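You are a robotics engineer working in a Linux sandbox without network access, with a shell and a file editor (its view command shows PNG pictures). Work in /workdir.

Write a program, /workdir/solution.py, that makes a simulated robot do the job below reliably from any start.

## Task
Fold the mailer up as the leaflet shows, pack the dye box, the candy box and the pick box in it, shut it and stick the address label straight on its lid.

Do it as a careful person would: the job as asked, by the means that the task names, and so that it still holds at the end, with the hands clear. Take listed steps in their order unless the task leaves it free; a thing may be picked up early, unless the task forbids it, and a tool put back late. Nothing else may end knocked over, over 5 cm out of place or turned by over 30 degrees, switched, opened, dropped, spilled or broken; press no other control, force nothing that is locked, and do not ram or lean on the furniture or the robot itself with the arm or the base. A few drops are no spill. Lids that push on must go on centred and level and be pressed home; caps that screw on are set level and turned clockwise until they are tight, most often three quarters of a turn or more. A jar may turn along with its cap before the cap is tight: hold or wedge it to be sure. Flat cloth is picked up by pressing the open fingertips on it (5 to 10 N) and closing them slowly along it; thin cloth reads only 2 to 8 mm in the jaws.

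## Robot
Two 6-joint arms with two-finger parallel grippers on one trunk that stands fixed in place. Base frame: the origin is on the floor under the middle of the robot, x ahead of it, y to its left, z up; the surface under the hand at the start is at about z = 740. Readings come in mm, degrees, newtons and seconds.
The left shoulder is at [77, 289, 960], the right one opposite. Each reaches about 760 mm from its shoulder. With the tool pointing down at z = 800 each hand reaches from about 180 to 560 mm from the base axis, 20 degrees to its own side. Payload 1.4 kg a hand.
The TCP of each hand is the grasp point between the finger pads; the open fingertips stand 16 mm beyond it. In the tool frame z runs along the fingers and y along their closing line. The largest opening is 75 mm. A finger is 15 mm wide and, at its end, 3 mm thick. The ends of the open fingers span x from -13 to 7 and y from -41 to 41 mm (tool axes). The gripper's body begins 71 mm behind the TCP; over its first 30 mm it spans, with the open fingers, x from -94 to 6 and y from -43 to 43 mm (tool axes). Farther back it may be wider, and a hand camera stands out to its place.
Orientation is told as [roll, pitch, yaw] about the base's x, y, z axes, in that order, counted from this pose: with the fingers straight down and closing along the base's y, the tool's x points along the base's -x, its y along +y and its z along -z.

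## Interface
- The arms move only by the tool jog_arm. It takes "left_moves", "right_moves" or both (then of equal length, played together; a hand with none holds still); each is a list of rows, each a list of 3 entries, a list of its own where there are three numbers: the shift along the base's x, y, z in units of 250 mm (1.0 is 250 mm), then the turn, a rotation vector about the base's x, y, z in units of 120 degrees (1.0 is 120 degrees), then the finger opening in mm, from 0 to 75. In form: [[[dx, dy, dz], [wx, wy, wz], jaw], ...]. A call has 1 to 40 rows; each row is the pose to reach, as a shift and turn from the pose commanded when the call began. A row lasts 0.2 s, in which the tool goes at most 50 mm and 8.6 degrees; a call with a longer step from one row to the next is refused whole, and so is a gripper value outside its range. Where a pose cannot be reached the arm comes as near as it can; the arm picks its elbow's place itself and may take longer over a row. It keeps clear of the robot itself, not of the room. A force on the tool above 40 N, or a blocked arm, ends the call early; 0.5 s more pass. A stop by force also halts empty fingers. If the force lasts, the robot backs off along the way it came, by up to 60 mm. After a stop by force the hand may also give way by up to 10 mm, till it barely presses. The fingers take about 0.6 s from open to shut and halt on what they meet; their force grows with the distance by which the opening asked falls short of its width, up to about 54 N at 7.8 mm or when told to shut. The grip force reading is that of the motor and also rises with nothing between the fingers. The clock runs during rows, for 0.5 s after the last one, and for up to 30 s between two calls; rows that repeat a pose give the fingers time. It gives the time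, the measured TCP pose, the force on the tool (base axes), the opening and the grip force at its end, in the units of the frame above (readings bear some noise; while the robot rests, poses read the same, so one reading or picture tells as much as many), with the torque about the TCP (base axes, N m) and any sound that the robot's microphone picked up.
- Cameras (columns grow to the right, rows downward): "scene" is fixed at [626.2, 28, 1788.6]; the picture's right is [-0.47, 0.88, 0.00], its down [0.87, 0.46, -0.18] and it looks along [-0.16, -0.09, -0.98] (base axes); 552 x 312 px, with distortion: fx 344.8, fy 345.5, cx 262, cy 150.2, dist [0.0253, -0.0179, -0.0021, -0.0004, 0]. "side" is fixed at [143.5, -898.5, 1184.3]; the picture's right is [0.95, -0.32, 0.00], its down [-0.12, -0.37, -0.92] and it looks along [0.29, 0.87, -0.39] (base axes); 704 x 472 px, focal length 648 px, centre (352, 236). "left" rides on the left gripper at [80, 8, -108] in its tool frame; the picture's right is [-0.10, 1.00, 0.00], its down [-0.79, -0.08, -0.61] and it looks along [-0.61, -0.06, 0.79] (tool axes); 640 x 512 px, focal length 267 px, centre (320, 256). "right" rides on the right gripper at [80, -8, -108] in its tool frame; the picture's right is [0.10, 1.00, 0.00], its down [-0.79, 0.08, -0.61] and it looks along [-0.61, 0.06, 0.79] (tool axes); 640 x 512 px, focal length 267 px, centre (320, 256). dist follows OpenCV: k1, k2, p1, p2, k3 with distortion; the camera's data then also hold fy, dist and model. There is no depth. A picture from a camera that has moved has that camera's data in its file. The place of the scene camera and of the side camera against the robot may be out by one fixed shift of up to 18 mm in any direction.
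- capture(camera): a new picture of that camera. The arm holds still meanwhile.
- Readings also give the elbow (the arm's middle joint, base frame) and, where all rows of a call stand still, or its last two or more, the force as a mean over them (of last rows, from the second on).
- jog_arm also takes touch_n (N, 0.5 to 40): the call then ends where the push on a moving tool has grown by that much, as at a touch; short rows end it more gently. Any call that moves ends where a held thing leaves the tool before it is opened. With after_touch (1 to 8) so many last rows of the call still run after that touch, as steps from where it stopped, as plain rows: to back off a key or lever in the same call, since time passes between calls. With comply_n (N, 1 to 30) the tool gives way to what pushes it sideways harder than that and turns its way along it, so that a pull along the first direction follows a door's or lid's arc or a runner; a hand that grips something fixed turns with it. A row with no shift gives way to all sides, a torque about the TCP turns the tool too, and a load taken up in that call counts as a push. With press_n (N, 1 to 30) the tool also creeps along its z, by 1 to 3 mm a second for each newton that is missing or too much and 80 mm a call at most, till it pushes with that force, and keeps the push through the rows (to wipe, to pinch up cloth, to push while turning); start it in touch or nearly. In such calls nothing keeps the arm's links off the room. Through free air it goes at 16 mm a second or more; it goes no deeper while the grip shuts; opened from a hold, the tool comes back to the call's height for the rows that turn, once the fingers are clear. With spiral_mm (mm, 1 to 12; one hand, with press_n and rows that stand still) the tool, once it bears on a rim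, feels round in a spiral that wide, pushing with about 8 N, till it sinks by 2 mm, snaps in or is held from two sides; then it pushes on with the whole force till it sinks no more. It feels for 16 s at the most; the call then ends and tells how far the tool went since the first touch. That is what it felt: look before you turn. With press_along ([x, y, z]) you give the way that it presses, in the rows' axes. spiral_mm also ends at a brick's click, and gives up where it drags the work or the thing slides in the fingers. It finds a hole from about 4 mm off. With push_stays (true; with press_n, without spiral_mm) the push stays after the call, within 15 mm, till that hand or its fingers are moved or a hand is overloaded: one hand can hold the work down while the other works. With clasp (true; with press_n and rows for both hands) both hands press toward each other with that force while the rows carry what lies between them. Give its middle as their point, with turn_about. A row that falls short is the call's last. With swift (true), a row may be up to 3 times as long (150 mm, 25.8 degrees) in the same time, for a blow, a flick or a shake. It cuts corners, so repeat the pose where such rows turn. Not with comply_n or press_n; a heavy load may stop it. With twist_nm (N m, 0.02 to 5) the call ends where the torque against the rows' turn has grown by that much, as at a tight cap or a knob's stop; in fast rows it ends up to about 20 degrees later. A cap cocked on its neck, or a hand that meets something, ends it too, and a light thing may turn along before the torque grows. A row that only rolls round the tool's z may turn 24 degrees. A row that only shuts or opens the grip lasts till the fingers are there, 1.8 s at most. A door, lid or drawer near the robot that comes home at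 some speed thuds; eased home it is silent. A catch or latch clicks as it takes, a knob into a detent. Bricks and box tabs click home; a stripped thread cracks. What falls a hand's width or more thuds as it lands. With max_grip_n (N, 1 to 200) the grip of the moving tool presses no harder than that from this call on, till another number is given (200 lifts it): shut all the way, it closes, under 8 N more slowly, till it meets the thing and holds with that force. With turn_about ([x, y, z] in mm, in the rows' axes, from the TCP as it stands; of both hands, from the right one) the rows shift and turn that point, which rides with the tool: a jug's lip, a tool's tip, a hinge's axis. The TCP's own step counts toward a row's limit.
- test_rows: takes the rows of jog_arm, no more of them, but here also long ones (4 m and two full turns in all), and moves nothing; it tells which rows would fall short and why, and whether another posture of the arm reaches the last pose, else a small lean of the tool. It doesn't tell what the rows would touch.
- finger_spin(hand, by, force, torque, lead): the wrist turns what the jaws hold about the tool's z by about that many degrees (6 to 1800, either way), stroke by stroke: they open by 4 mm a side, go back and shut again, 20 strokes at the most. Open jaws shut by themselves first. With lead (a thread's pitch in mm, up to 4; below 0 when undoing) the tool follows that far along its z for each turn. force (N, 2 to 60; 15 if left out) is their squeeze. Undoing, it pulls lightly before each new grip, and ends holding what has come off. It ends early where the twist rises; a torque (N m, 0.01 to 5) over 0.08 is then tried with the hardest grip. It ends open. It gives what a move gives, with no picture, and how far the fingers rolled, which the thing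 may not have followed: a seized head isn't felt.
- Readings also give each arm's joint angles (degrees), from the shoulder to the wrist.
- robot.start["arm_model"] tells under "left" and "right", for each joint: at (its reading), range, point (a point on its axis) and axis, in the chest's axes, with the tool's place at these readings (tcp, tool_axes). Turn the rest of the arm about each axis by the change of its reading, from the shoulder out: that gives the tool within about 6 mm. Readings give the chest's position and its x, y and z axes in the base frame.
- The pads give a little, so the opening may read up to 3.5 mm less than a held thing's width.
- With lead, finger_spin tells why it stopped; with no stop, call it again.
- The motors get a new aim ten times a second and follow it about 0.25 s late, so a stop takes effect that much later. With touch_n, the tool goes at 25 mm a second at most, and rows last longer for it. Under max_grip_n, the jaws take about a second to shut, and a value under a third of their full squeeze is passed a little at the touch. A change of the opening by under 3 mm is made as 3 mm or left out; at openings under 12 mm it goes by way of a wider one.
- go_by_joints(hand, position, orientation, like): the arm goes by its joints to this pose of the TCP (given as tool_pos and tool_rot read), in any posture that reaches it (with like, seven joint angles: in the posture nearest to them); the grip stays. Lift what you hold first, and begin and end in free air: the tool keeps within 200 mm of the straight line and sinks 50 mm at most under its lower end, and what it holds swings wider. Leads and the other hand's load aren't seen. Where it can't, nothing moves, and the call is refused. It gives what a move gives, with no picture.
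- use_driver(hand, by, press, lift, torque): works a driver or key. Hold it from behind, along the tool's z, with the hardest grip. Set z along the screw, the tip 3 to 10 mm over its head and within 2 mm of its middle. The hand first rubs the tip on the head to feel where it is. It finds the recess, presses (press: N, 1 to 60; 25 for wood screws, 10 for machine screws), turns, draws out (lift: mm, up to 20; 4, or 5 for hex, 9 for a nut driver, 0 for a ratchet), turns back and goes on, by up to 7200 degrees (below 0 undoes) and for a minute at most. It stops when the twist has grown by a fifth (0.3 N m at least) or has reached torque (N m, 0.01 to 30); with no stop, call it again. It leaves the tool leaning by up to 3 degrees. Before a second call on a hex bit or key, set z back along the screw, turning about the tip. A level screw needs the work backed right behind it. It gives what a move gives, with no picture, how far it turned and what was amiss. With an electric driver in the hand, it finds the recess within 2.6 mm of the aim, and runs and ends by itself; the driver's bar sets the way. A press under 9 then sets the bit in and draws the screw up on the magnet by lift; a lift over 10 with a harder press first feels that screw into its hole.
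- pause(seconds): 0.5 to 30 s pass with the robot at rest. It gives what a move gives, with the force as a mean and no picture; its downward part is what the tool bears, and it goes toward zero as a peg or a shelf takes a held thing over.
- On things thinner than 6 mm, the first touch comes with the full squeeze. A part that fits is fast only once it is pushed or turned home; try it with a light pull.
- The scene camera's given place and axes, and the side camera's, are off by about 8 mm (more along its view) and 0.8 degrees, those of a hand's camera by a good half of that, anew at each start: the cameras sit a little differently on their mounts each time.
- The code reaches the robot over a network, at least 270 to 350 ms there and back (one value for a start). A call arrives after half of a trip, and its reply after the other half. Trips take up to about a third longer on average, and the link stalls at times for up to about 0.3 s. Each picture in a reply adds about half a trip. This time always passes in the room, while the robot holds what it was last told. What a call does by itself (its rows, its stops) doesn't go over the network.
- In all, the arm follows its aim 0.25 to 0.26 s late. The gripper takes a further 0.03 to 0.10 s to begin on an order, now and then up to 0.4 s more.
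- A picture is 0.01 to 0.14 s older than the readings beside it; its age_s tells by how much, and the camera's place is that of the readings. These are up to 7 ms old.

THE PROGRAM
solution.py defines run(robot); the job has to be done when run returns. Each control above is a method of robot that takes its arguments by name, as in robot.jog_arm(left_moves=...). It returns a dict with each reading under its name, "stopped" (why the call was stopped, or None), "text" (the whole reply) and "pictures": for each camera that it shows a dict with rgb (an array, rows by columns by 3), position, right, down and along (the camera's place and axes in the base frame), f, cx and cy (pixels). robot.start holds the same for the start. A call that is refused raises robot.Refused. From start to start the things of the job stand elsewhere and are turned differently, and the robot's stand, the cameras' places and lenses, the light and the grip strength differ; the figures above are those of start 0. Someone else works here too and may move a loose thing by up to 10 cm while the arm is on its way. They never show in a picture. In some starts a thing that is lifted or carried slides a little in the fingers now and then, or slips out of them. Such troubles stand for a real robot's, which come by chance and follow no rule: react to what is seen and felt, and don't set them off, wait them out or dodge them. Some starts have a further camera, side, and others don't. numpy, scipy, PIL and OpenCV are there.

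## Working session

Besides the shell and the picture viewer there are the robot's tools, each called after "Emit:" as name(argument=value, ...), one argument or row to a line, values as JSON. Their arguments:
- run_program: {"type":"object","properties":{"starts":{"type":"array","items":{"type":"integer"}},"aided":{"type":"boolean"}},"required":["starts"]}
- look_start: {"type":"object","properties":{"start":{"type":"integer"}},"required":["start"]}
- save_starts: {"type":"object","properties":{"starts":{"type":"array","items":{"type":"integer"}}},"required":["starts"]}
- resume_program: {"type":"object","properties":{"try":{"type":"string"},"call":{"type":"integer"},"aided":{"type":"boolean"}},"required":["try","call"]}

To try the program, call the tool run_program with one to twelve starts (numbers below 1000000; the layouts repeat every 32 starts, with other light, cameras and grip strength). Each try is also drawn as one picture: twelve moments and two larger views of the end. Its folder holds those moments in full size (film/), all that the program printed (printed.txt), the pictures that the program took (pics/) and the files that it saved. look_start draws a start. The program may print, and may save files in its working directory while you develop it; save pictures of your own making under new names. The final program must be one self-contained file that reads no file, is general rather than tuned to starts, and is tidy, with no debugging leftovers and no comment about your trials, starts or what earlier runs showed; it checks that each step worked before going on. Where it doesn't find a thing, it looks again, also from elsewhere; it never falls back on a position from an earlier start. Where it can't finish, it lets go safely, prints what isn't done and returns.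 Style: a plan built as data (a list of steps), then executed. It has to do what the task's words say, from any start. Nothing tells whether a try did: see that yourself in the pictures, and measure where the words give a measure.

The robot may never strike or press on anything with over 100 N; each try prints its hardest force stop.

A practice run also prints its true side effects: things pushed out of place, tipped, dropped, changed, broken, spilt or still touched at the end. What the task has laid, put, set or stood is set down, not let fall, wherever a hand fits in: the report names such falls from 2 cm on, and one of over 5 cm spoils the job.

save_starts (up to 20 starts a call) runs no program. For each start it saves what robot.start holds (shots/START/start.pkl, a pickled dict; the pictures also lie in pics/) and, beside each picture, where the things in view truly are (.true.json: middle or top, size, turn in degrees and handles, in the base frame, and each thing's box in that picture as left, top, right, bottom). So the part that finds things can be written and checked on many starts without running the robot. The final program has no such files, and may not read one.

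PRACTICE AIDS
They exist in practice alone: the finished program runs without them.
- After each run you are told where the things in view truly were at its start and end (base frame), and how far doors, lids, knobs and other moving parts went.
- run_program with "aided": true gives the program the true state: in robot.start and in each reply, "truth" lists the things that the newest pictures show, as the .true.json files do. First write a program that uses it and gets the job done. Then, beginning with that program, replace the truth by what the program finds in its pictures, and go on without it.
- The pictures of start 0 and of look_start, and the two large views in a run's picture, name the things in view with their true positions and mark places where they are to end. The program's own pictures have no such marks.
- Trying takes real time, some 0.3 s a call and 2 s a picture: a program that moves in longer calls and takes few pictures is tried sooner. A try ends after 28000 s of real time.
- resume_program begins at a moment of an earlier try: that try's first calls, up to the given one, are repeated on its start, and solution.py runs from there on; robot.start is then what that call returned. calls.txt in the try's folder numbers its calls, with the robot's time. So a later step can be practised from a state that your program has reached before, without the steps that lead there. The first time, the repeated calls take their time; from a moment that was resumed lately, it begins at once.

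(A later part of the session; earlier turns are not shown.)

```bash
cd /workdir; cat ops.py ops2.py ops3.py ops4.py ops5.py
```

```text
from rig import *
rad=np.radians
def cs(a): return A(np.cos(rad(a)),np.sin(rad(a)))
def other(h): return 'left' if h=='right' else 'right'
def drag(d,h,goal,yaw=-90):
    for k in range(3):
        d.look();e=A(*goal,0)-A(*d.c[:2],0)
        if np.linalg.norm(e)<8: break
        d.hold(h,20,30,0,0,0,70,n=8);d.rel(h,e*(1+12/np.linalg.norm(e)),v=40,hold=2);d.say('drag',h);d.up(h,30)
    d.look()
def lift(d,h,at,L,top,o,I=20):
    """at(r,z) gives the tip place r out from the hinge; the edge is carried up by friction"""
    d.mv(h,(*at(L+10,60),*o),(*at(L+10,14),*o),hold=2);z0=d.land(h,*at(L+10,0)[:2],*o)
    d.mv(h,(*at(L+10,z0),*o),(*at(L+2-I,z0-.5),*o),v=25,hold=2);d.say(' edge',h)
    d.mv(h,*[(*at(L*cs(a)[0]+2-I*cs(a*.7)[0],z0+L*cs(a)[1]),*o) for a in np.linspace(0,top,8)],v=25,hold=1);d.say(' top',h)
    d.mv(h,(*at(L*cs(top)[0]+8,L*cs(top)[1]+4),*o),(*at(L+18,L*cs(top)[1]),*o),v=80);d.say(' free')
def push(d,h,at,L,top,o,z=8):
    r=L-13;a0=np.degrees(np.arcsin(z/r))
    d.mv(h,(*at(L+18,z+25),*o),(*at(L+12,z),*o),hold=1)
    d.mv(h,*[(*at(*(r*cs(a)+A(0,1.4))),*o) for a in np.arange(a0,top+1,(top-a0)/10)],v=40,hold=3);d.say(' over',h)
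    d.mv(h,*[(*at(*((r+k)*cs(a))),*o) for a,k in((min(top-30,100),8),(min(top-45,70),20),(min(top-45,60),45))],v=80);d.say(' rest')
def hold_base(d,h,v=38): d.hold(h,122,v,0,-1.5,0,70,n=16);d.say('hold',h)
def front_lift(d):
    d.mv('right',(160,-100,160,60));d.mv('left',(60,45,150,90,20))
    d.hold('left',-15,45,90,20,0,0,n=18);d.cap('side');d.look()
    lift(d,'right',lambda r,z:(30,-59-r,z),69.5,70,lambda a:(90,8,a/3),I=22)
    d.mv('right',(100,-130,130,90));d.up('left',100)
def front_over(d):
    h='right';o=(90,15,0,0,0)
    d.mv(h,(88,-135,80,*o),(88,-135,25,*o),hold=1)
    d.mv(h,*[(88,v,z,*o) for v,z in((-118,28),(-103,38),(-80,46),(-60,48),(-40,46),(-19,32))],v=50,hold=4);d.say('front over',h,-1)
    d.mv(h,(88,-45,55,*o),(88,-85,60,*o),(88,-90,110,*o),v=80,hold=1);d.say('front rest')
def front_ear(d,h):
    W=[(100+r*np.cos(rad(a)),-63+r*np.sin(rad(a)),z,y) for a,r,z,y in((-50,55,42,-30),(-10,38,42,-30),(30,36,42,-20),(60,36,42,-10),(90,36,42,0),(120,36,42,15),(140,36,42,30))]
    d.mv(h,(*W[0][:2],110,W[0][3]),W[0]);d.mv(h,*W[1:],v=50,hold=3);d.say('ear over',h)
    d.mv(h,W[4],W[3],(*W[3][:2],110,0),v=80,hold=1);d.say('ear rest')
def side_lift(d,h):
    d.mv(h,(256,0,110));lift(d,h,lambda r,z:(173.3+r,0,z),74,80,lambda a:(0,a/5,0),I=18)
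def move_box(d,h,name,to):
    t=d.T[name];x,y,_=t['centre'];mid=-SGN[h]*-45;yaw=(t['yaw']-mid+90)%180-90+mid
    d.go(**{h:[d.wv(h,x,y,80,yaw,74),d.wv(h,x,y,25,yaw,74)]},hold=1);d.go(**{h:d.wv(h,x,y,4,yaw,74)},v=60,hold=1)
    d.go(**{h:(None,None,0)},hold=3,max_grip_n=20);d.say('grip',h)
    d.go(**{h:[d.wv(h,x,y,50,yaw,0),d.wv(h,*to[:2],50,to[2],0)]});d.go(**{h:d.wv(h,*to[:2],3,to[2],0)},v=50,hold=1)
    d.go(**{h:(None,None,74)},hold=2,max_grip_n=200);d.up(h,80);print(d.T[name])
def ear_lift(d,h,sv,top=100):
    at=lambda r,z:(100+r,sv*88,z);b=-8*(sv<0)
    d.mv(h,(165,sv*88,110));lift(d,h,at,53.5,52,(0,0,b));push(d,h,at,53.5,top,(0,25,b))
def ear_raise(d,h,sv,top,ear=62,r=45,n=30):
    """pinch the standing ear and swing its wall up"""
    e=rad(ear);u=100+n*np.cos(e);nn=n*np.sin(e);lean=90-ear
    P=lambda a,j:(u,sv*(59+r*cs(a)[0]-nn*cs(a)[1]),1.4+r*cs(a)[1]+nn*cs(a)[0],0,lean,(-8-.3*a) if sv<0 else .5*a,j)
    p=P(0,44);d.mv(h,(u+25,p[1],100,*p[3:]),(u+12,*p[1:]),hold=1);d.say(' around',h)
    d.mv(h,P(0,0),v=20,hold=4,max_grip_n=8);d.say(' pinched',h)
    d.mv(h,*[P(a,0) for a in np.linspace(0,top,8)],v=30,hold=2);d.say(' raised',h)
    return P(top,0)
def front_stroke(d,h,u,top,out=0,N=20,b=3,g=14):
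    d.mv(h,(u,-130,60,90,out,b,75,-1),(u,-130,12,90,out,b,75,-1),hold=1)
    def W(v0,a,N,fp,j=75,jj=75,dz=0):
        p,R,_=d.wf(h,(u,v0,2.8+dz,90,out,-a,jj,1),(0,0,-N),fp);return p,R,j
    dz=d.settle(h,lambda dz:W(-54,-b,N,0,dz=dz-1),N)-1
    d.go(**{h:W(-56,-b,N,0,55,70,dz)},hold=5,max_grip_n=g);d.say2('squeezed',h)
    d.go(**{h:[W(-56,a,N,1,55,70,dz) for a in np.linspace(-b,top,9)]},w=20,hold=1);d.say2('turned',h)
    d.go(**{h:[W(-56,a,N*.6,1,55,70,dz) for a in np.linspace(top,top*.4,4)]},w=30,hold=0)
    d.go(**{h:W(-56,top*.4,N*.5,1,75,75,dz)},hold=2,max_grip_n=200);d.up(h,40);d.cap('side');d.look();print(d.angles())
def front_fork(d,h,u,a0,out=0,b=2,last=-30):
    depth=69.5*cs(a0)[1]
    def P(a,b):
        al=rad(max(0,90-a-b));j=depth*np.tan(al)+2.8/np.cos(al)
        return A(-59,1.4)+69.5*A(-cs(a)[0],cs(a)[1])+depth*A(cs(b)[1],-cs(b)[0])-1.4*cs(b),min(j,69)
    def W(a,b,N=0,jaw=0,dz=0):
        E,j=P(a,b);p,R,_=d.wf(h,(u,E[0]+4,E[1]+dz,90,out*np.clip((a-90)/(-last),0,1),b,j,-1),(0,0,-N),1);return p,R,jaw
    d.mv(h,(u,-129,70,90,0,b,75,-1),(u,-129,15,90,0,b,75,-1),hold=1)
    dz=d.settle(h,lambda dz:W(a0,b,6,75,dz),6);d.say2('around',h)
    d.go(**{h:W(a0,b,6,0,dz)},hold=4,max_grip_n=30);d.say2('fork',h)
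    a1=a0
    for a in np.linspace(a0,90-b,5)[1:]:
        d.go(**{h:[W(x,b,3) for x in np.linspace(a1,a,4)[1:]]},v=30,hold=1);d.say2('fork %d'%a,h);a1=a
    d.go(**{h:W(90-b,b,3)},hold=3,max_grip_n=200);d.say2('firm',h)
    for a in(105,90-last):
        d.go(**{h:[W(a-8,98-a,3),W(a,90-a,3)]},v=30,w=20,hold=1);d.say2('twist %d'%a,h)
from rig import *
from ops import drag,move_box,cs,rad,other
def see(d,tag=''):
    d.cap('side');a=d.angles();d.cap('scene');d.look()
    o={k:t['now'] for k,t in d.T.items() if 'now' in t and abs(t['now'])>2}
    m=d.T['mailer'];print('  >',tag,'t=%.0f M%s %s t%s'%(d.last['time'],m['centre'][:2],m['yaw'],m['tilt']),' '.join(sorted(''.join(w[0] for w in k.split()[1:]).upper()+('w' if 'wing' in k else '')+'=%.0f'%x for k,x in o.items())))
def now(d,k): return d.T.get('mailer '+k,{'now':0})['now']
def stroke(d,h,at,top,N=20,g=11,tilts=(3,4.2,1.8,5)):
    """at(r,z,a) gives pose arguments (u,v,z,yaw,out,back) of the pressing finger r out from its hinge, turned by a; at.f is that finger"""
    def W(r,a,N,fp,j=75,jj=75,z=2.8):
        p,R,_=d.wf(h,(*at(r,z,a),jj,at.f),np.array(at.push)*N*.25*(fp>0)+A(0,0,-N),fp*at.f);return p,R,j
    r0=at.L-75+at.gap;r1=r0+2;jj=70
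    for b in tilts:
        d.go(**{h:[W(r0,-b,0,0,z=60),W(r0,-b,0,0,z=16)]},hold=1)
        z=1.8+d.settle(h,lambda dz:W(r0,-b,N,0,z=1.8+dz),N)
        d.go(**{h:W(r1,-b,N,0,55,jj,z)},hold=5,max_grip_n=g);d.say2('squeezed',h)
        d.go(**{h:[W(r1,a,N,1,55,jj,z) for a in np.linspace(-b,top,9)]},w=20,hold=1);d.say2('turned',h)
        ok=d.last[h+'_opening']>58 and d.last[h+'_gripper_force']>4
        d.go(**{h:[W(r1,a,N*.6,1,55,jj,z) for a in np.linspace(top,top*.4,4)]},w=30)
        d.go(**{h:W(r1,top*.4,N*.4,1,75,75,z)},hold=2,max_grip_n=200)
        d.go(**{h:(d.cmd[h][0]-50*d.cmd[h][1][:,2],)},v=120,hold=1);see(d)
        if ok: return True
def site(f,L,gap,push,fn): fn.f,fn.L,fn.gap,fn.push=f,L,gap,push;return fn
FRONT=site(1,69.5,.5,(0,1,0),lambda r,z,a:(75,-59-r,z,90,8,-a))
BACK=site(-1,66.5,4.5,(0,-1,0),lambda r,z,a:(117,59+r,z,90,8,a))
SIDE_=site(-1,74,2,(-1,0,0),lambda r,z,a:(173.3+r,0,z,0,-a,0))
def front_twist(d,h,u=75,out=20,top=50,xc=340):
    def W(v,z,b,j,N=0,dv=0,jc=None):
        p,R,_=d.wf(h,(u,v+dv,z,90,out,b,max(j,3),1),(0,0,-N),1);return p,R,j if jc is None else jc
    d.go(**{h:[W(-54,70,2,75),W(-54,18,2,75)]},hold=1)
    z=3+d.settle(h,lambda dz:W(-54,3+dz,2,75,4),4);d.say2('around',h)
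    d.go(**{h:W(-59,z+1,2,62,4,jc=0)},v=30,hold=4,max_grip_n=12);d.say2('touch',h)
    d.go(**{h:[W(-61,z+6,1,45,4,jc=0),W(-63,z+14,0,25,4,jc=0),W(-59,z+16,0,3,2,jc=0)]},v=12,hold=2,max_grip_n=28);d.say2('forked',h)
    d.go(**{h:W(-58,z+5,0,0,2)},v=15,hold=1,max_grip_n=12);d.say2('seated',h)
    d.go(**{h:W(-58,z+7,0,0,0)},hold=2,max_grip_n=200)
    dv=min(0,xc-d.c[0]);d.go(**{h:W(-58,z+7,0,0,0,dv)},v=50);r=z+4
    H=lambda a:W(-59+r*cs(a)[1]+1.4*cs(a)[0],3+r*cs(a)[0],-a,0,0,dv)
    d.go(**{h:[H(a) for a in np.linspace(0,top,7)]},w=20,hold=2);d.say2('twisted',h);d.cap('side');print(d.angles())
    d.go(**{h:[H(a) for a in np.linspace(top,-8,7)]},w=30);d.go(**{h:W(-60,z+7,8,0,0)},v=50,hold=1)
    d.go(**{h:W(-47,z+8,4,30)},hold=3);d.up(h,90);see(d)
def hold(d,h,u=62,v=-10,N=18,o=(0,0,0,70)):
    W=lambda z,N:d.wf(h,(u,v,z,*o,0),(0,0,-N),0)
    d.go(**{h:[W(110,0),W(16,0)]},hold=1);d.settle(h,lambda dz:W(2+dz,N),N);d.cap('side');d.look()
def sweep(d,h,W,v=40,hold=3): d.mv(h,*W,v=v,hold=hold)
def back_ear(d,h):
    from ops import lift
    at=lambda r,z:(100+r,88,z);b=8
    d.mv(h,(165,88,110,0,0,b));lift(d,h,at,53.5,52,(0,0,b));d.cap('side');d.look()
    r=40;P=lambda a,r,out:(100+r*cs(a)[0],88,1.4+r*cs(a)[1],0,out,b+4)
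    d.mv(h,(175,88,30,0,28,b),(168,88,5,0,28,b),hold=1)
    d.mv(h,*[P(a,r,28-a/10) for a in np.arange(10,151,14)],v=40,hold=3);d.say2('over',h)
    d.mv(h,P(110,48,15),P(75,60,15),P(70,110,5),v=80);see(d)
from ops2 import *
QUIET=False
def brief(d,tag,h):
    d.cap('side')
    if tag in('sq','tu') and QUIET: return
    j=d.jaw[h];d.jaw[h]=d.last[h+'_opening'];I=lambda x:','.join('%.0f'%k for k in x)
    print(tag,I(d.tip(h,-1)),I(d.tip(h,1)),'L',I(d.ang(h)),'P',I(d.push(h)),'j%.1f'%d.last[h+'_opening'],d.angles());d.jaw[h]=j
FRONT=site(1,69.5,.5,(0,1,0),lambda r,z,a:(75,-59-r,z,90,8,-a))
EAR=site(-1,53.5,5,(-1,0,0),lambda r,z,a:(100+r,85,z,0,-a,12))
SIDE_=site(-1,67.2,3,(-1,0,0),lambda r,z,a:(180.1+r,-10,z,0,-a,5))
def ratchet(d,h,at,top=40,last=50,N=20,g=11,n=8,once=False,tilts=(3,4.2,1.8,5.4,.6)):
    J=min(75,at.L+12);r0=at.L-J+at.gap;r1=min(r0+2,-3)
    def W(a,j,N=0,fp=1,jc=None,z=2.8,r=r1):
        p,R,_=d.wf(h,(*at(r,z,a),j,at.f),np.array(at.push)*N*.25*(fp>0)+A(0,0,-N),fp*at.f);return p,R,j if jc is None else jc
    go=lambda W,**k:d.go(**{h:W},**k);jaw=lambda:d.last[h+'_opening']
    for b in tilts:
        go([W(-b,J,z=70,r=r0),W(-b,J,z=16,r=r0)],hold=1)
        z=1.8+d.settle(h,lambda dz:W(-b,J,N,0,z=1.8+dz,r=r0),N)
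        j=at.L-r1-2;go(W(-b,j,N,0,at.L-15,z),hold=6,max_grip_n=g);brief(d,'sq',h)
        if jaw()>at.L-8:
            go([W(a,j,N,1,at.L-15,z) for a in np.linspace(-b,top,9)],w=20,hold=1);brief(d,'tu',h)
            if jaw()>at.L-10: break
        go((None,None,J),hold=2,max_grip_n=200);d.up(h,40);see(d)
    else: return
    for k in range(n):
        go([W(a,j,N*.6,1,d.jaw[h],z) for a in np.linspace(top,top*.5,4)],w=30)
        go([W(top*.5,J,N*.5,1,J,z)]*3+[W(a,J,N*.5,1,J,z) for a in np.linspace(top*.5,-2,4)],w=30,hold=1,max_grip_n=200)
        if once: d.up(h,60);see(d);return
        j=at.L-5;go(W(-2,j,N,1,0,z),hold=7,max_grip_n=g);brief(d,'sq',h);j=jaw()
        if j<at.L*.6: break
        go([W(a,j,N,1,0,z) for a in np.linspace(-2,top,9)],w=20,hold=1);brief(d,'tu',h);j=jaw()
        if j<at.L*.6: break
    go(W(0,3,8,1,0,z+1,-1.4),hold=4,max_grip_n=200);brief(d,'pinch',h)
    go([W(a,3,N*.7,1,0,z+1+a/30,-1.4) for a in np.linspace(0,last,9)],w=20,hold=3);brief(d,'twist',h)
    go([W(a,3,2,1,0,z+2,-1.4) for a in np.linspace(last,-10,5)],w=40)
    go(W(-10,24,0,1,24,z+5,-10),hold=3);go(W(-5,24,0,1,24,z+90,5));see(d)
def front_ear(d,h,top=125):
    a0=now(d,'front wall');v0=-59-42*cs(a0)[0]
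    W=[(100+r*cs(a)[0],v0+r*cs(a)[1],36,y,8) for a,r,y in((-50,55,-30),(-10,40,-30),(30,40,-20),(60,40,-10),(90,40,0),(top-10,40,15),(top+8,40,30))]
    d.mv(h,(*W[0][:2],110,*W[0][3:]),W[0]);d.mv(h,*W[1:],v=50,hold=3);brief(d,'ear over',h)
    d.mv(h,W[4],(W[3][0]+15,*W[3][1:]),(W[3][0]+15,W[3][1],120,0),v=80,hold=1);see(d)
def side_up(d,h,top=100):
    sd=h+' ';t=now(d,sd+'wall top');i=now(d,sd+'inner wall')+t
    E=A(173.3,1.4)+6.8*cs(t)+18*cs(i)
    d.mv(h,(E[0]+100*cs(i)[0],-10,110,0,90-i,5,40),(E[0],-10,E[1],0,90-i,5,40),hold=1);d.go(**{h:(None,None,0)},hold=4);brief(d,'pinch',h)
    def P(a,l):
        p=A(103.3,1.4)+70*cs(a)+24*cs(90-l);return (p[0],-10,p[1],0,l,5,0)
    d.mv(h,*[P(a,(90-i)+(-40-90+i)*min(1,a/60)) for a in np.linspace(0,top,11)],v=50,hold=3);brief(d,'top',h)
    d.mv(h,P(75,-40),P(55,-38),v=50);brief(d,'back',h)
    p=P(55,-38);d.mv(h,(*p[:6],30),hold=3);d.mv(h,(p[0]-40,-10,p[2]+55,0,-35,5,30),(p[0]-20,-10,p[2]+90,0,0,5,30));see(d)
from ops3 import *
FRONT=site(1,69.5,3,(0,1,0),lambda r,z,a:(75,-59-r,z,90,8,-a));FRONT.k=lambda h:'front wall';FRONT.g=11;FRONT.N=22
EAR=site(-1,53.5,9,(-1,0,0),lambda r,z,a:(100+r,88,z,0,-a,12));EAR.k=lambda h:h+' back ear';EAR.g=5.5;EAR.N=18
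SIDE_=site(-1,67.2,4.5,(-1,0,0),lambda r,z,a:(180.1+r,0,z,0,-a,5));SIDE_.k=lambda h:h+' inner wall';SIDE_.g=7;SIDE_.N=18
def stroke(d,h,at,top,last,b=3):
    a0=now(d,at.k(h));N=at.N;span=at.L*cs(a0)[0];r0=-min(9,at.gap+(at.L-span)*.6);J=min(75,span-r0+7)
    def W(a,j,N=0,fp=1,jc=None,z=2.8,r=r0):
        p,R,_=d.wf(h,(*at(r,z,a),j,at.f),np.array(at.push)*N*.2*(fp>0)+A(0,0,-N),fp*at.f);return p,R,j if jc is None else jc
    go=lambda W,**k:d.go(**{h:W},**k);jaw=lambda:d.last[h+'_opening'];flat=a0<6
    if not flat: b=1.5
    go([W(-b,J,z=80),W(-b,J,z=16)],hold=1)
    z=1.8+d.settle(h,lambda dz:W(-b,J,N,1-flat,z=1.8+dz),N)
    jc=at.L-15 if flat else 0
    j=span-r0;go(W(-b,j,N,1-flat,jc,z),hold=8,max_grip_n=at.g*(1.6 if a0>30 else 1));brief(d,'sq',h);j=jaw()
    if j>span-8:
        go([W(a,j,N,1,jc,z) for a in np.linspace(-b,top,9)],w=20,hold=1);brief(d,'tu',h);j=jaw()
        if flat or j>at.L*.6:
            go(W(top,min(75,j+12),N*.3,1,None,z),hold=2,max_grip_n=200);go(W(top*.6,75,0,z=35));go(W(0,75,0,z=90));see(d);return False
    elif flat: go((None,None,J),hold=2,max_grip_n=200);d.up(h,70);see(d);return False
    go(W(0,3,8,1,0,z+1,-1.4),hold=4,max_grip_n=200);brief(d,'pinch',h)
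    go([W(a,3,N*.6,1,0,z+1+a/30,-1.4) for a in np.linspace(0,last,9)],w=20,hold=3);brief(d,'twist',h)
    go([W(a,3,2,1,0,z+2,-1.4) for a in np.linspace(last,-10,5)],w=40)
    go(W(-10,24,0,1,24,z+5,-10),hold=3);go(W(-5,24,0,1,24,z+90,5));see(d);return True
def fold(d,h,at,goal,top,last,n=7):
    tilts=[3,4.2,1.8,5.4,.6,3,3]
    for k in range(n):
        if now(d,at.k(h))>goal: return
        stroke(d,h,at,top,last,tilts[k])
MIR=np.diag([-1.,1,1])
def wp(d,h,tip,R,jaw,F=(0,0,0),f=0,jc=None):
    """tip of finger f at tip with local orientation R (right-hand frame, mirrored for the left)"""
    tip=A(*tip);p=tip-R@A(0,-f*jaw/2,TIP);F=A(*F)
    if h=='left': p,tip,F,R=MIR@p,MIR@tip,MIR@F,MIR@R@np.diag([1,-1.,1])
    c=A(*d.c[:2],740);return (*to_cmd_f(h,c+d.Q@p,d.Q@R,d.off[h],d.Q@F,c+d.Q@tip),jaw if jc is None else jc)
def Rx(a): return rv([a,0,0])
def Ry(a): return rv([0,a,0])
def back_wall(d,h,top=50,a=30,b=16,keep=88):
    t0=now(d,'back wall');e=now(d,h+' back ear');l0=max(0,t0-36);t1=min(keep,t0+top-l0)
    def W(t,e,j,b=b,N=0):
        R=Rx(t)@Ry(90-e)@Rx(l0-t0)@BASE_R
        return wp(d,h,A(0,59,1.4)+Rx(t)@A(100+b*cs(e)[0],a,b*cs(e)[1]),R,j,(0,0,-N))
    go=lambda W,**k:d.go(**{h:W},**k)
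    go([W(t0,e,34,100),W(t0,e,34,70)]);go(W(t0,e,34),v=80,hold=1);go(W(t0,e,0),hold=4,max_grip_n=200);brief(d,'pinch',h)
    go([W(t,e+(82-e)*min(1,(t-t0)/20),0,N=4+10*min(1,(t-t0)/20)) for t in np.linspace(t0,t1,8)],w=20,hold=2);brief(d,'up',h)
    if t1>=keep: return True
    tr=max(t0,.64*(t1-15))
    go([W(t,75,0,N=3) for t in np.linspace(t1,tr,4)],w=30);go(W(tr,75,30),hold=3);go(W(tr,75,30,100));see(d)
def side_roll(d,h,v=-24,bk=14):
    def W(ph,de,r,L,j,F=0):
        H=A(103.3,1.4)+70*cs(ph);n=cs(ph+de-90);t=H+3.4*cs(ph+de/2)*2+(r-4)*cs(ph+de)+1.4*n
        return wp(d,h,(t[0],v,t[1]),Rx(bk)@Ry(L)@BASE_R,j,(-F*n[0],0,-F*n[1]),-1)
    T=lambda u,z,L,j,f=-1,F=(0,0,0):wp(d,h,(u,v,z),Rx(bk)@Ry(L)@BASE_R,j,F,f)
    go=lambda W,**k:d.go(**{h:W},**k)
    go([T(265,80,30,0),T(268,25,42,0)]);go(T(265,5,42,0),v=60,hold=2);brief(d,'low',h)
    go([T(232,5,42,0),W(12,20,50,42,0),W(30,28,52,42,0)],v=50,hold=1);brief(d,'a',h)
    go([W(45,40,55,40,0,2),W(60,60,55,40,60,3)],v=50,hold=1);brief(d,'b',h)
    go([W(70,75,55,40,70,3),W(78,90,55,38,68,4)],v=40,hold=1);brief(d,'c',h)
    go([W(88,108,55,20,66,4)],v=40,hold=1);brief(d,'d',h)
    go([W(90,135,55,8,50,5)],v=40,hold=1);brief(d,'e',h)
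    go([W(90,160,52,3,28,6)],v=40,hold=1);brief(d,'f',h)
    r=go([T(95,20,0,0,-1)],v=40,hold=4);brief(d,'g',h);print([l for l in r['text'].split('\n') if 'click' in l or 'sound' in l])
    go(T(88,22,0,24),hold=3);go(T(88,120,0,24));see(d)
def back_wall(d,h,a=17,b=40,l0=-20,l1=45,end=90):
    t0=now(d,'back wall');e0=now(d,h+' back ear')
    def W(t,j=0,N=0,b=b,e=None,dz=0):
        e=e0+(88-e0)*min(1,t/60) if e is None else e
        lean=l0+t if t<55 else l0+55+(l1-l0-55)*(t-55)/35
        R=Rx(t)@Ry(90-e)@Rx(lean-t)@BASE_R;c=A(0,59,1.4+dz)+Rx(t)@A(100+b*cs(e)[0],a,b*cs(e)[1])
        return wp(d,h,c+8*R[:,2],R,j,(0,0,-N))
    go=lambda W,**k:d.go(**{h:W},**k)
    go([W(0,34,b=120),W(0,34,b=80)]);go(W(0,34),v=80,hold=1);go(W(0),hold=4,max_grip_n=200);brief(d,'pinch',h)
    for t0,t1 in((0,30),(30,55),(55,75),(75,end)):
        go([W(t,N=np.interp(t,[0,30,55,90],[0,4,14,18])) for t in np.linspace(t0,t1,5)[1:]],w=20,v=40,hold=1);brief(d,'up%d'%t1,h)
    return W
def front_over(d,h,u=70,out=35,r=26,top=148,N=12,wait=0):
    t0=now(d,'front wall')
    def W(t,j=0,r=r,N=0,du=0):
        R=Rx(90-t)@Ry(out)@Rz(90)@BASE_R
        return wp(d,h,A(u+du,-59,1.4)+Rx(90-t)@A(0,0,r),R,j,(0,0,-N))
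    go=lambda W,**k:d.go(**{h:W},**k)
    go([W(90,30,140,du=40),W(t0,30,90,du=35)]);go(W(t0,30),v=80,hold=1);go(W(t0),hold=4,max_grip_n=200);brief(d,'pinch',h)
    ts=np.linspace(t0,top,4)
    for a,b in zip(ts,ts[1:]):
        off=d.cmd[h][0]-W(a)[0];off[:2]=0
        go([(W(t)[0]+off,*W(t)[1:]) for t in np.linspace(a,b,4)[1:]],w=15,v=40,hold=2,press_n=N,press_along=[0,0,-1]);brief(d,'t%d F%s'%(b,d.force(h).round()),h)
    if wait: d.r.pause(seconds=wait)
    go([W(t,N=4) for t in np.linspace(top-10,84,6)],w=30);go(W(84,24),hold=3);go(W(88,24,120,du=40));see(d)
from ops4 import *
DOWN=[0,0,-1]
def swing(d,h,W,ts,N,**k):
    off=d.cmd[h][0]-W(ts[0])[0];off[:2]=0
    return d.go(**{h:[(W(t)[0]+off,*W(t)[1:]) for t in ts[1:]]},w=25,v=60,press_n=N,press_along=DOWN,**k)
def leave(d,h,jaw=24,by=90):
    d.go(**{h:(None,None,jaw)},hold=3);d.go(**{h:(d.cmd[h][0]-by*d.cmd[h][1][:,2],)},v=150,hold=1);d.anchor(h)
def over(d,h,key,W,top=147,N=12):
    t0=now(d,key);go=lambda W,**k:d.go(**{h:W},**k)
    go([W(90,30,140),W(t0,30,90)]);go(W(t0,30),v=80,hold=1);go(W(t0),hold=4,max_grip_n=200)
    swing(d,h,W,np.linspace(t0,top,9),N,hold=6);brief(d,'top',h)
    swing(d,h,W,np.linspace(top,82,6),N*.6);leave(d,h);see(d)
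def front_over(d,h,u=70,out=35):
    def W(t,j=0,r=26): return wp(d,h,A(u+(r-26)*np.tan(rad(out))*.6,-59,1.4)+Rx(90-t)@A(0,0,r),Rx(90-t)@Ry(out)@Rz(90)@BASE_R,j)
    over(d,h,'front wall',W,N=14)
def ear_over(d,h,back=20):
    def W(t,j=0,r=22): return wp(d,h,A(100,88-(r-22)*np.tan(rad(back))*.6,1.4)+Ry(90-t)@A(0,0,r),Ry(90-t)@Rx(back)@BASE_R,j)
    over(d,h,h+' back ear',W,top=144,N=8)
def front_ear(d,h,top=140,z=28,r=44):
    t=now(d,'front wall')
    def W(e,r=r,z=z):
        q=A(100,-59,1.4)+Rx(90-t)@A(r*cs(e)[0]+7*cs(e)[1],r*cs(e)[1]-7*cs(e)[0],z)
        return wp(d,h,q,Ry(5)@Rz(-50)@BASE_R,0)
    go=lambda W,**k:d.go(**{h:W},**k)
    go([W(-25,50,120),W(-25,50,z+10)]);go([W(e) for e in np.linspace(-10,top,11)],v=50,hold=5);brief(d,'ear',h)
    go([W(e) for e in(110,85,60)]+[W(55,50,120)],v=90,hold=1);see(d)
def back_wall(d,h,l0,t1,a=34,b=22,keep=False,N=10):
    t0=now(d,'back wall');e0=now(d,h+' back ear')
    def W(t,j=0,b=b):
        e=e0+(90-e0)*min(1,(t-t0)/30)
        return wp(d,h,A(0,59,1.4)+Rx(t)@A(100+b*cs(e)[0],a,b*cs(e)[1]),Rx(t)@Ry(90-e)@Rx(l0-t0)@BASE_R,j)
    go=lambda W,**k:d.go(**{h:W},**k)
    p=W(t0,30);go([(p[0]-k*p[1][:,2],*p[1:]) for k in(110,55)]);go(p,v=80,hold=1);go(W(t0),hold=4,max_grip_n=200);brief(d,'pinch',h)
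    swing(d,h,W,np.linspace(t0,t1,9),N,hold=5,**({'push_stays':True} if keep else {}));brief(d,'up',h)
    if keep: return
    swing(d,h,W,np.linspace(t1,.64*(t1-20),5),N*.6);leave(d,h,by=70);see(d)
def away(d,h): d.go(**{h:[(d.cmd[h][0]*A(1,1,0)+A(0,0,max(d.cmd[h][0][2],900)),),d.wv(h,330,-340*SGN[h],170,0,0)]})
def carry(d,h,x,y,yaw=-90,u=30):
    t0=now(d,'front wall');t1=max(t0,70)
    def W(t,j=0,r=30,dz=0): return wp(d,h,A(u,-59,1.4+dz)+Rx(90-t)@A(0,0,r),Rx(90-t)@Ry(10)@Rz(90)@BASE_R,j)
    go=lambda W,**k:d.go(**{h:W},**k)
    go([W(90,30,140),W(t0,30,90)]);go(W(t0,30),v=80,hold=1);go(W(t0),hold=4,max_grip_n=200);go(W(t0,dz=3))
    d.c,d.Q=A(x,y,741),Rz(yaw);go([W(t0,dz=3),W(t0)],v=80,w=20,hold=1);leave(d,h);see(d,'carried')
```

```bash
cd /workdir; cat ops6.py ops7.py
```

```text
from ops5 import *
class Site:
    """a free panel that lies flat: hinge point, outward direction, length, the hand's pose over it"""
    def __init__(s,key,at,n,L,R,f,gap,g,N):
        s.key,s.at,s.n,s.L,s.R,s.f,s.gap,s.g,s.N=key,A(*at,0),A(*n,0),L,R,f,gap,g,N;s.ax=np.cross(s.n,A(0,0,1))
    def turn(s,a): return rv(s.ax*a)
def S_front(h,u=50,out=10): return Site('front wall',(u,-59),(0,-1),69.5,Ry(out)@Rz(90)@BASE_R,1,3,11,22)
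def S_ear(h,back=25): return Site(h+' back ear',(100,92),(1,0),53.5,Rx(back)@BASE_R,-1,9,5.5,18)
def S_side(h,back=10): return Site(h+' inner wall',(180.1,0),(1,0),67.2,Rx(back)@BASE_R,-1,4.5,7,18)
def lowest(R): return 6*abs(R[2,0])
def stroke(d,h,S,top,last,b=3):
    a0=now(d,S.key);N=S.N;span=S.L*cs(a0)[0];r0=-min(9,S.gap+(S.L-span)*.6);J=min(75,span-r0+7)
    def W(a,j,N=0,jc=None,z=2.8,r=r0):
        R=S.turn(a)@S.R;return wp(d,h,S.at+S.n*r+A(0,0,z+lowest(R)),R,j,-S.n*N*.2*(a>0)-A(0,0,N),S.f,jc)
    go=lambda W,**k:d.go(**{h:W},**k);jaw=lambda:d.last[h+'_opening'];flat=a0<6
    if not flat: b=1.5
    def Wl(j,N,jc=None,z=2.8):
        if not flat: return W(-b,j,N,jc,z)
        R=S.turn(-b)@S.R;return wp(d,h,S.at+S.n*r0+A(0,0,z+lowest(R))-R@A(0,-S.f*j/2,0),R,j,(0,0,-N),0,jc)
    go([W(-b,J,z=80),W(-b,J,z=16)],hold=1)
    z=1.8+d.settle(h,lambda dz:Wl(J,N,z=1.8+dz),N)
    jc=S.L-15 if flat else 0
    j=span-r0;go(Wl(j,N,jc,z),hold=8,max_grip_n=S.g*(1.6 if a0>30 else 1));j=jaw();log='b%.1f z%.1f j%.0f'%(b,z,j)
    if j>span-8:
        go([W(a,j,N,jc,z) for a in np.linspace(-b,top,9)],w=20,hold=1);j=jaw();log+=' j%.0f'%j
        if flat or j>S.L*.6:
            go(W(top,min(75,j+12),N*.3,None,z),hold=2,max_grip_n=200);go(W(top*.6,75,0,z=35));go(W(0,75,0,z=90));see(d,log);return False
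    elif flat: go((None,None,J),hold=2,max_grip_n=200);d.up(h,70);see(d,log);return False
    go(W(0,3,8,0,z+1,-1.4),hold=4,max_grip_n=200)
    go([W(a,3,N*.6,0,z+1+a/30,-1.4) for a in np.linspace(0,last,9)],w=20,hold=3)
    go([W(a,3,2,0,z+2,-1.4) for a in np.linspace(last,-10,5)],w=40)
    go(W(-10,24,0,24,z+5,-10),hold=3);go(W(-5,24,0,24,z+90,5));see(d,log+' pinch');return True
def fold(d,h,S,goal,top=44,last=25,n=8):
    tilts=[3,4.2,1.8,5.4,.6,3,3,3]
    for k in range(n):
        if now(d,S.key)>goal: return
        stroke(d,h,S,top,last,tilts[k])
def over(d,h,S,r,top=0,N=12,to=None):
    """pinch the standing panel, bend it over, carry the blank"""
    t0=now(d,S.key);go=lambda W,**k:d.go(**{h:W},**k)
    def W(t,j=0,out=0,dz=0):
        R=S.turn(t-90)@S.R;return wp(d,h,S.at+A(0,0,1.4+dz)+S.turn(t)@S.n*r-out*R[:,2],R,j)
    go([W(max(t0,80),30,110),W(t0,30,65)]);go(W(t0,30),v=80,hold=1);go(W(t0),hold=4,max_grip_n=200)
    if top:
        swing(d,h,W,np.linspace(t0,top,9),N,hold=6);brief(d,'top',h);t0=.64*(top-20)
        swing(d,h,W,np.linspace(top,t0,6),N*.6)
    if to:
        d.go(**{h:(d.cmd[h][0]+A(0,0,12),)},v=50,hold=1);d.anchor(h);d.c,d.Q=A(*to[:2],741),Rz(to[2]);go([W(t0,dz=5),W(t0,dz=1)],v=80,w=20,hold=1)
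    leave(d,h);see(d)
def over(d,h,S,r,top=0,N=12,to=None,at=None):
    t0=now(d,S.key);go=lambda W,**k:d.go(**{h:W},**k)
    def W(t,j=0,out=0,dz=0):
        R=S.turn(t-90)@S.R;return wp(d,h,S.at+A(0,0,1.4+dz)+S.turn(t)@S.n*r-out*R[:,2],R,j)
    def carry(to,t):
        d.c,d.Q=A(*to[:2],741),Rz(to[2]);go([W(t,dz=4),W(t,dz=1)],v=80,w=20,hold=1)
    t1=min(t0+6,max(t0,80));z=A(0,0,50)
    p=W(t1,40,55);go([(p[0]+z,*p[1:]),p],hold=1);go(W(t1,40),v=80,hold=1);go(W(t0),hold=4,max_grip_n=200)
    if d.last[h+'_opening']<1: print('missed');return
    if at: go(W(t0,dz=4));carry(at,t0)
    if top:
        swing(d,h,W,np.linspace(t0,top,9),N,hold=6);brief(d,'top',h);t0=.64*(top-20)
        swing(d,h,W,np.linspace(top,t0,6),N*.6)
    if to:
        d.go(**{h:(d.cmd[h][0]+A(0,0,12),)},v=50,hold=1);d.anchor(h);carry(to,t0)
    leave(d,h);see(d)
def front_ear(d,h,top=140,z=28,r=44,dbg=False):
    t=now(d,'front wall')
    def W(e,r=r,z=z):
        q=A(100,-59,1.4)+Rx(90-t)@A(r*cs(e)[0]+7*cs(e)[1],r*cs(e)[1]-7*cs(e)[0],z)
        return wp(d,h,q,Ry(5)@Rz(-50)@BASE_R,0)
    go=lambda W,**k:d.go(**{h:W},**k)
    go([W(-25,50,120),W(-25,50,z+10)]);brief(d,'down',h)
    for e in np.linspace(-10,top,11): go(W(e),v=50);brief(d,'e%d'%e,h)
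    for e in(110,85,60):go(W(e),v=90);brief(d,'e%d'%e,h)
    go(W(55,50,120),v=90,hold=1);see(d)
def front_ear(d,h,top=148,r=44):
    def W(e,r=r,z=None):
        z=np.interp(e,[90,150],[28,9]) if z is None else z
        q=A(100,-59,1.4)+Rx(6)@A(r*cs(e)[0]+7*cs(e)[1],r*cs(e)[1]-7*cs(e)[0],z)
        return wp(d,h,q,Ry(5)@Rz(-50)@BASE_R,0)
    go=lambda W,**k:d.go(**{h:W},**k)
    go([W(-30,50,120),W(-30,50,38)]);go([W(e) for e in np.linspace(-10,top,11)],v=50,hold=5);brief(d,'ear',h)
    go([W(e,z=9) for e in(120,95,70)]+[W(60,50,20),W(55,50,120)],v=90,hold=1);see(d)
def front_up(d,h):
    W=lambda v,z:wp(d,h,(80,v,z),Rx(12)@Rz(90)@BASE_R,0)
    d.go(**{h:[W(-100,120),W(-100,45)]});d.go(**{h:W(-62,48)},v=50,hold=3);brief(d,'push',h);d.go(**{h:[W(-95,48),W(-95,120)]});see(d)
def back_wall(d,h,a=17,b=40,l0=-20,l1=40,end=88,N=16):
    e0=now(d,h+' back ear')
    def W(t,j=0,out=0):
        e=e0+(90-e0)*min(1,t/40);lean=np.interp(t,[0,45,90],[l0,l0+47,l1])
        R=Rx(t)@Ry(90-e)@Rx(lean-t)@BASE_R;c=A(0,59,1.4)+Rx(t)@A(100+b*cs(e)[0],a,b*cs(e)[1])
        return wp(d,h,c+(8-out)*R[:,2],R,j)
    go=lambda W,**k:d.go(**{h:W},**k)
    go([W(0,30,90),W(0,30,40)]);go(W(0,30),v=80,hold=1);go(W(0),hold=4,max_grip_n=200);brief(d,'pinch',h)
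    swing(d,h,W,np.linspace(0,30,4),5);brief(d,'up',h)
    swing(d,h,W,np.linspace(30,60,4),N);brief(d,'up',h)
    swing(d,h,W,np.linspace(60,end,4),N,hold=8,push_stays=True);brief(d,'up',h)
from ops6 import *
def ear_grip(d,h,t0,l0,a=17,b=40):
    e0=now(d,h+' back ear')
    def W(t,j=0,out=0):
        e=e0+(90-e0)*min(1,(t-t0)/30)
        R=Rx(t)@Ry(90-e)@Rx(l0-t0)@BASE_R;c=A(0,59,1.4)+Rx(t)@A(100+b*cs(e)[0],a,b*cs(e)[1])
        return wp(d,h,c+(8-out)*R[:,2],R,j)
    go=lambda W,**k:d.go(**{h:W},**k)
    go([W(t0,30,90),W(t0,30,40)]);go(W(t0,30),v=80,hold=1);go(W(t0),hold=4,max_grip_n=200);brief(d,'pinch',h)
    return W
def back_up(d,h,t1=36,end=89):
    o=other(h)
    W=ear_grip(d,o,0,-15);swing(d,o,W,np.linspace(0,t1,6),8,hold=4,push_stays=True);brief(d,'up',o);see(d)
    t=now(d,'back wall');W=ear_grip(d,h,t,t-46)
    leave(d,o,by=70);away(d,o);brief(d,'left',h)
    swing(d,h,W,np.linspace(t,end,8),14,hold=6,push_stays=True);brief(d,'up',h);see(d)
def dbg(d,h):
    qc=ik(h,*d.cmd[h]);q=joints(d.last,h)
    print('     e',(d.pos(h)-d.cmd[h][0]).round(),'q',q.round(),'dq',(q-qc),'F',d.force(h).round(),[(k,str(v)[:150]) for k,v in d.last.items() if not k.startswith(('left_','right_','chest','left joints','right joints','stops so')) and k not in('stopped','text','time','truth','pictures')])
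def over(d,h,S,r,top=0,N=12,to=None,at=None,wait=0):
    t0=now(d,S.key);go=lambda W,**k:d.go(**{h:W},**k)
    def W(t,j=0,out=0,dz=0):
        R=S.turn(t-90)@S.R;return wp(d,h,S.at+A(0,0,1.4+dz)+S.turn(t)@S.n*r-out*R[:,2],R,j)
    def carry(to,t):
        d.c,d.Q=A(*to[:2],741),Rz(to[2]);go([W(t,dz=4),W(t,dz=1)],v=80,w=20,hold=1)
    t1=min(t0+6,max(t0,80));z=A(0,0,50)
    p=W(t1,40,55);go([(p[0]+z,*p[1:]),p],hold=1);go(W(t1,40),v=80,hold=1);go(W(t0),hold=4,max_grip_n=200)
    if d.last[h+'_opening']<1: print('missed');return
    if at: go(W(t0,dz=4));carry(at,t0)
    if top:
        swing(d,h,W,np.linspace(t0,top,9),N,hold=6,push_stays=True);brief(d,'top',h);t0=.64*(top-15)
        for k in range(wait): d.r.pause(seconds=30);brief(d,'wait',h)
        swing(d,h,W,np.linspace(top,t0,6),N*.6)
    if to:
        d.go(**{h:(d.cmd[h][0]+A(0,0,12),)},v=50,hold=1);d.anchor(h);carry(to,t0)
    leave(d,h);see(d)
def front_ear(d,h,top=156,r=44):
    def W(e,r=r,z=None):
        z=np.interp(e,[90,150],[28,9]) if z is None else z
        q=A(100,-59,1.4)+Rx(3)@A(r*cs(e)[0]+7*cs(e)[1],r*cs(e)[1]-7*cs(e)[0],z)
        return wp(d,h,q,Ry(5)@Rz(-50)@BASE_R,0)
    go=lambda W,**k:d.go(**{h:W},**k)
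    go([W(-40,50,120),W(-40,50,38)]);go([W(e) for e in np.linspace(-10,top,11)],v=50,hold=15);brief(d,'ear',h)
    go([W(e,z=9) for e in(120,95,70)]+[W(60,50,20),W(55,50,120)],v=90,hold=1);see(d)
def push_on(d,h,W,**k):
    for i in range(4):
        r=d.go(**{h:W},**k)
        if 'left the tool' not in str(r['stopped']): return r
        W=W[-1:]
def sounds(r): return [l for l in r['text'].split('\n') if 'click' in l or 'sound' in l or 'hear' in l]
def side_roll(d,h,v=-22,bk=14):
    def W(ph,de,r,L,j,F=0):
        H=A(103.3,1.4)+70*cs(ph);n=cs(ph+de-90);t=H+3.4*cs(ph+de/2)*2+(r-4)*cs(ph+de)+1.4*n
        return wp(d,h,(t[0],v,t[1]),Rx(bk)@Ry(L)@BASE_R,j,(-F*n[0],0,-F*n[1]),-1)
    T=lambda u,z,L,j,f=-1,F=(0,0,0):wp(d,h,(u,v,z),Rx(bk)@Ry(L)@BASE_R,j,F,f)
    def go(W,tag=None,**k):
        r=push_on(d,h,W if isinstance(W,list) else [W],**k)
        if sounds(r): print(sounds(r))
        if tag: brief(d,tag,h)
    go([T(265,80,30,0),T(268,25,42,0)]);go(T(265,5,42,0),v=60,hold=2)
    go([T(232,5,42,0),W(12,20,50,42,0),W(30,30,52,42,0)],v=50,hold=1)
    go([W(60,40,55,42,30,2),W(80,50,55,42,70,3)],'b',v=50,hold=1)
    go([W(88,68,55,38,75,4)],'c',v=40,hold=1)
    go([W(90,95,55,26,70,4),W(90,115,56,14,64,4)],'d',v=40,hold=1)
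    go([T(58,28,-3,52,F=(3,0,-3))],'e',v=40,hold=1)
    go([T(72,22,-12,42)],'f',v=20,hold=1)
    go([T(85,24,-14,31)],'g',v=20,hold=1)
    go([T(95,28,-12,18)],'h',v=20,hold=2)
    go([T(95,30,0,6)],'i',v=20,hold=3)
    go([T(92,30,0,16)],'j',v=20,hold=3)
    go(T(88,30,0,26),hold=3);go(T(88,120,0,26));see(d)
def side_roll(d,h,v=-22,bk=26):
    def W(ph,de,r,L,j,F=0,bk=bk):
        H=A(103.3,1.4)+70*cs(ph);n=cs(ph+de-90);t=H+3.4*cs(ph+de/2)*2+(r-4)*cs(ph+de)+1.4*n
        return wp(d,h,(t[0],v,t[1]),Rx(bk)@Ry(L)@BASE_R,j,(-F*n[0],0,-F*n[1]),-1)
    T=lambda u,z,L,j,f=-1,F=(0,0,0),bk=bk:wp(d,h,(u,v,z),Rx(bk)@Ry(L)@BASE_R,j,F,f)
    def go(W,tag=None,**k):
        r=push_on(d,h,W if isinstance(W,list) else [W],**k)
        if sounds(r): print(sounds(r))
        if tag: brief(d,tag,h)
    go([T(265,80,30,0,bk=10),T(268,25,42,0,bk=10)]);go(T(265,5,42,0,bk=10),v=60,hold=2)
    go([T(232,5,42,0,bk=10),W(12,20,50,42,0,bk=10),W(30,30,52,42,0,bk=14)],v=50,hold=1)
    go([W(60,40,53,42,30,2,bk=22),W(80,50,53,42,70,3)],'b',v=50,hold=1)
    go([W(88,68,50,38,72,4)],'c',v=40,hold=1)
    go([W(90,95,50,26,66,4),W(90,115,52,14,58,4)],'d',v=40,hold=1)
    go([T(60,32,4,47,F=(3,0,-3))],'e',v=40,hold=1)
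    go([T(72,26,0,34)],'f',v=20,hold=1)
    go([T(85,25,-3,22)],'g',v=20,hold=1)
    go([T(95,27,-3,10)],'h',v=20,hold=2)
    go([T(96,27,0,3)],'i',v=20,hold=3)
    go([T(92,27,0,16)],'j',v=20,hold=3)
    go(T(80,30,0,44),hold=3);go(T(80,120,0,44));see(d)
def side_roll(d,h,v=-22,bk=26):
    def W(ph,de,r,L,j,F=0,bk=bk):
        H=A(103.3,1.4)+70*cs(ph);n=cs(ph+de-90);t=H+6.8*cs(ph+max(de/4,min(90,de-42)))+r*cs(ph+de)+1.4*n
        return wp(d,h,(t[0],v,t[1]),Rx(bk)@Ry(L)@BASE_R,j,(-F*n[0],0,-F*n[1]),-1)
    T=lambda u,z,L,j,f=-1,F=(0,0,0),bk=bk:wp(d,h,(u,v,z),Rx(bk)@Ry(L)@BASE_R,j,F,f)
    def go(W,tag=None,**k):
        r=push_on(d,h,W if isinstance(W,list) else [W],**k)
        if sounds(r): print(sounds(r))
        if tag: brief(d,tag,h)
    go([T(265,80,30,0,bk=10),T(268,25,42,0,bk=10)]);go(T(265,5,42,0,bk=10),v=60,hold=2)
    go([T(232,5,42,0,bk=10),W(12,20,45,42,0,bk=10),W(30,30,40,42,0,3,bk=14)],v=50,hold=1)
    go([W(60,36,30,42,30,5,bk=22),W(86,42,24,42,60,6)],'b',v=50,hold=1)
    go([W(90,65,27,38,56,8)],'c',v=30,hold=1)
    go([W(90,95,32,30,48,8)],'d',v=30,hold=1)
    go([W(90,120,38,16,45,7)],'e',v=30,hold=1)
    go([W(90,145,46,4,37,6)],'f',v=30,hold=1)
    go([T(82,22,-3,25,F=(3,0,0))],'g',v=20,hold=1)
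    go([T(95,24,-3,10)],'h',v=20,hold=2)
    go([T(96,24,0,3)],'i',v=20,hold=3)
    go([T(92,24,0,16)],'j',v=20,hold=3)
    go(T(80,30,0,44),hold=3);go(T(80,120,0,44));see(d)
def side_roll(d,h,v=-20,bk=27):
    def W(ph,de,r,L,j,F=0,bk=bk):
        H=A(103.3,1.4)+70*cs(ph);n=cs(ph+de-90);t=H+6.8*cs(ph+max(de/4,min(90,de-42)))+r*cs(ph+de)+1.4*n
        return wp(d,h,(t[0],v,t[1]),Rx(bk)@Ry(L)@BASE_R,j,(-F*n[0],0,-F*n[1]),-1)
    T=lambda u,z,L,j,f=-1,F=(0,0,0),bk=bk:wp(d,h,(u,v,z),Rx(bk)@Ry(L)@BASE_R,j,F,f)
    def go(W,tag=None,**k):
        r=push_on(d,h,W if isinstance(W,list) else [W],**k)
        if tag: brief(d,tag,h)
        return r
    go([T(265,80,30,0,bk=10),T(268,25,42,0,bk=10)]);go(T(265,5,42,0,bk=10),v=60,hold=2)
    go([T(232,5,42,0,bk=10),W(12,20,45,42,0,bk=10),W(30,30,40,42,0,3,bk=14)],v=50,hold=1)
    go([W(60,36,30,42,30,5,bk=22),W(86,42,24,42,60,6)],'b',v=50,hold=1);d.look()
    go([W(90,65,27,38,56,8),W(90,95,32,30,48,8),W(90,120,38,16,45,7),W(90,145,46,4,37,6)],'f',v=30,hold=1)
    go([T(82,24,-3,25,F=(3,0,0)),T(95,28,-3,10),T(96,30,0,3)],'i',v=20,hold=2)
    go(T(100,30,0,14,0),hold=3);d.look()
    go(T(100,31,0,0,0),'sq',hold=6,max_grip_n=7)
    r=go(T(100,29,0,0,0,(0,0,-22)),'down',v=10,hold=3)
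    go(T(100,30,0,0,0,(0,0,-8)),hold=3,max_grip_n=200);see(d)
def ear_grip(d,h,t0,l0,a=26,b=37):
    e0=now(d,h+' back ear')
    def W(t,j=0,out=0):
        e=e0+(90-e0)*min(1,(t-t0)/30)
        R=Rx(t)@Ry(90-e)@Rx(l0-t0)@BASE_R;c=A(0,59,1.4)+Rx(t)@A(100+b*cs(e)[0],a,b*cs(e)[1])
        return wp(d,h,c+(8-out)*R[:,2],R,j)
    go=lambda W,**k:d.go(**{h:W},**k)
    go([W(t0,30,90),W(t0,30,40)]);go(W(t0,30),v=80,hold=1);go(W(t0),hold=4,max_grip_n=200);brief(d,'pinch',h)
    return W
def front_ear(d,h,top=150,r=32,z=30):
    e0=now(d,h+' front ear');y0=max(e0,14)
    def W(e,y=None,j=0,dz=0):
        q=A(100,-59,1.4)+Rx(4)@A(r*cs(e)[0],r*cs(e)[1],z+dz)
        return wp(d,h,q,Rx(4)@Rz((e if y is None else y)-90)@BASE_R,j)
    go=lambda W,**k:d.go(**{h:W},**k)
    go([W(e0,y0,56,80),W(e0,y0,56)],hold=1);go(W(y0,y0,10),v=20);go(W(y0),hold=4,max_grip_n=200);brief(d,'pinch',h)
    go([W(e) for e in np.linspace(y0,top,12)],hold=10);brief(d,'ear',h)
    go([W(e) for e in np.linspace(top,87,6)]);go(W(87,j=24),hold=3);go(W(87,j=24,dz=80));see(d)
```

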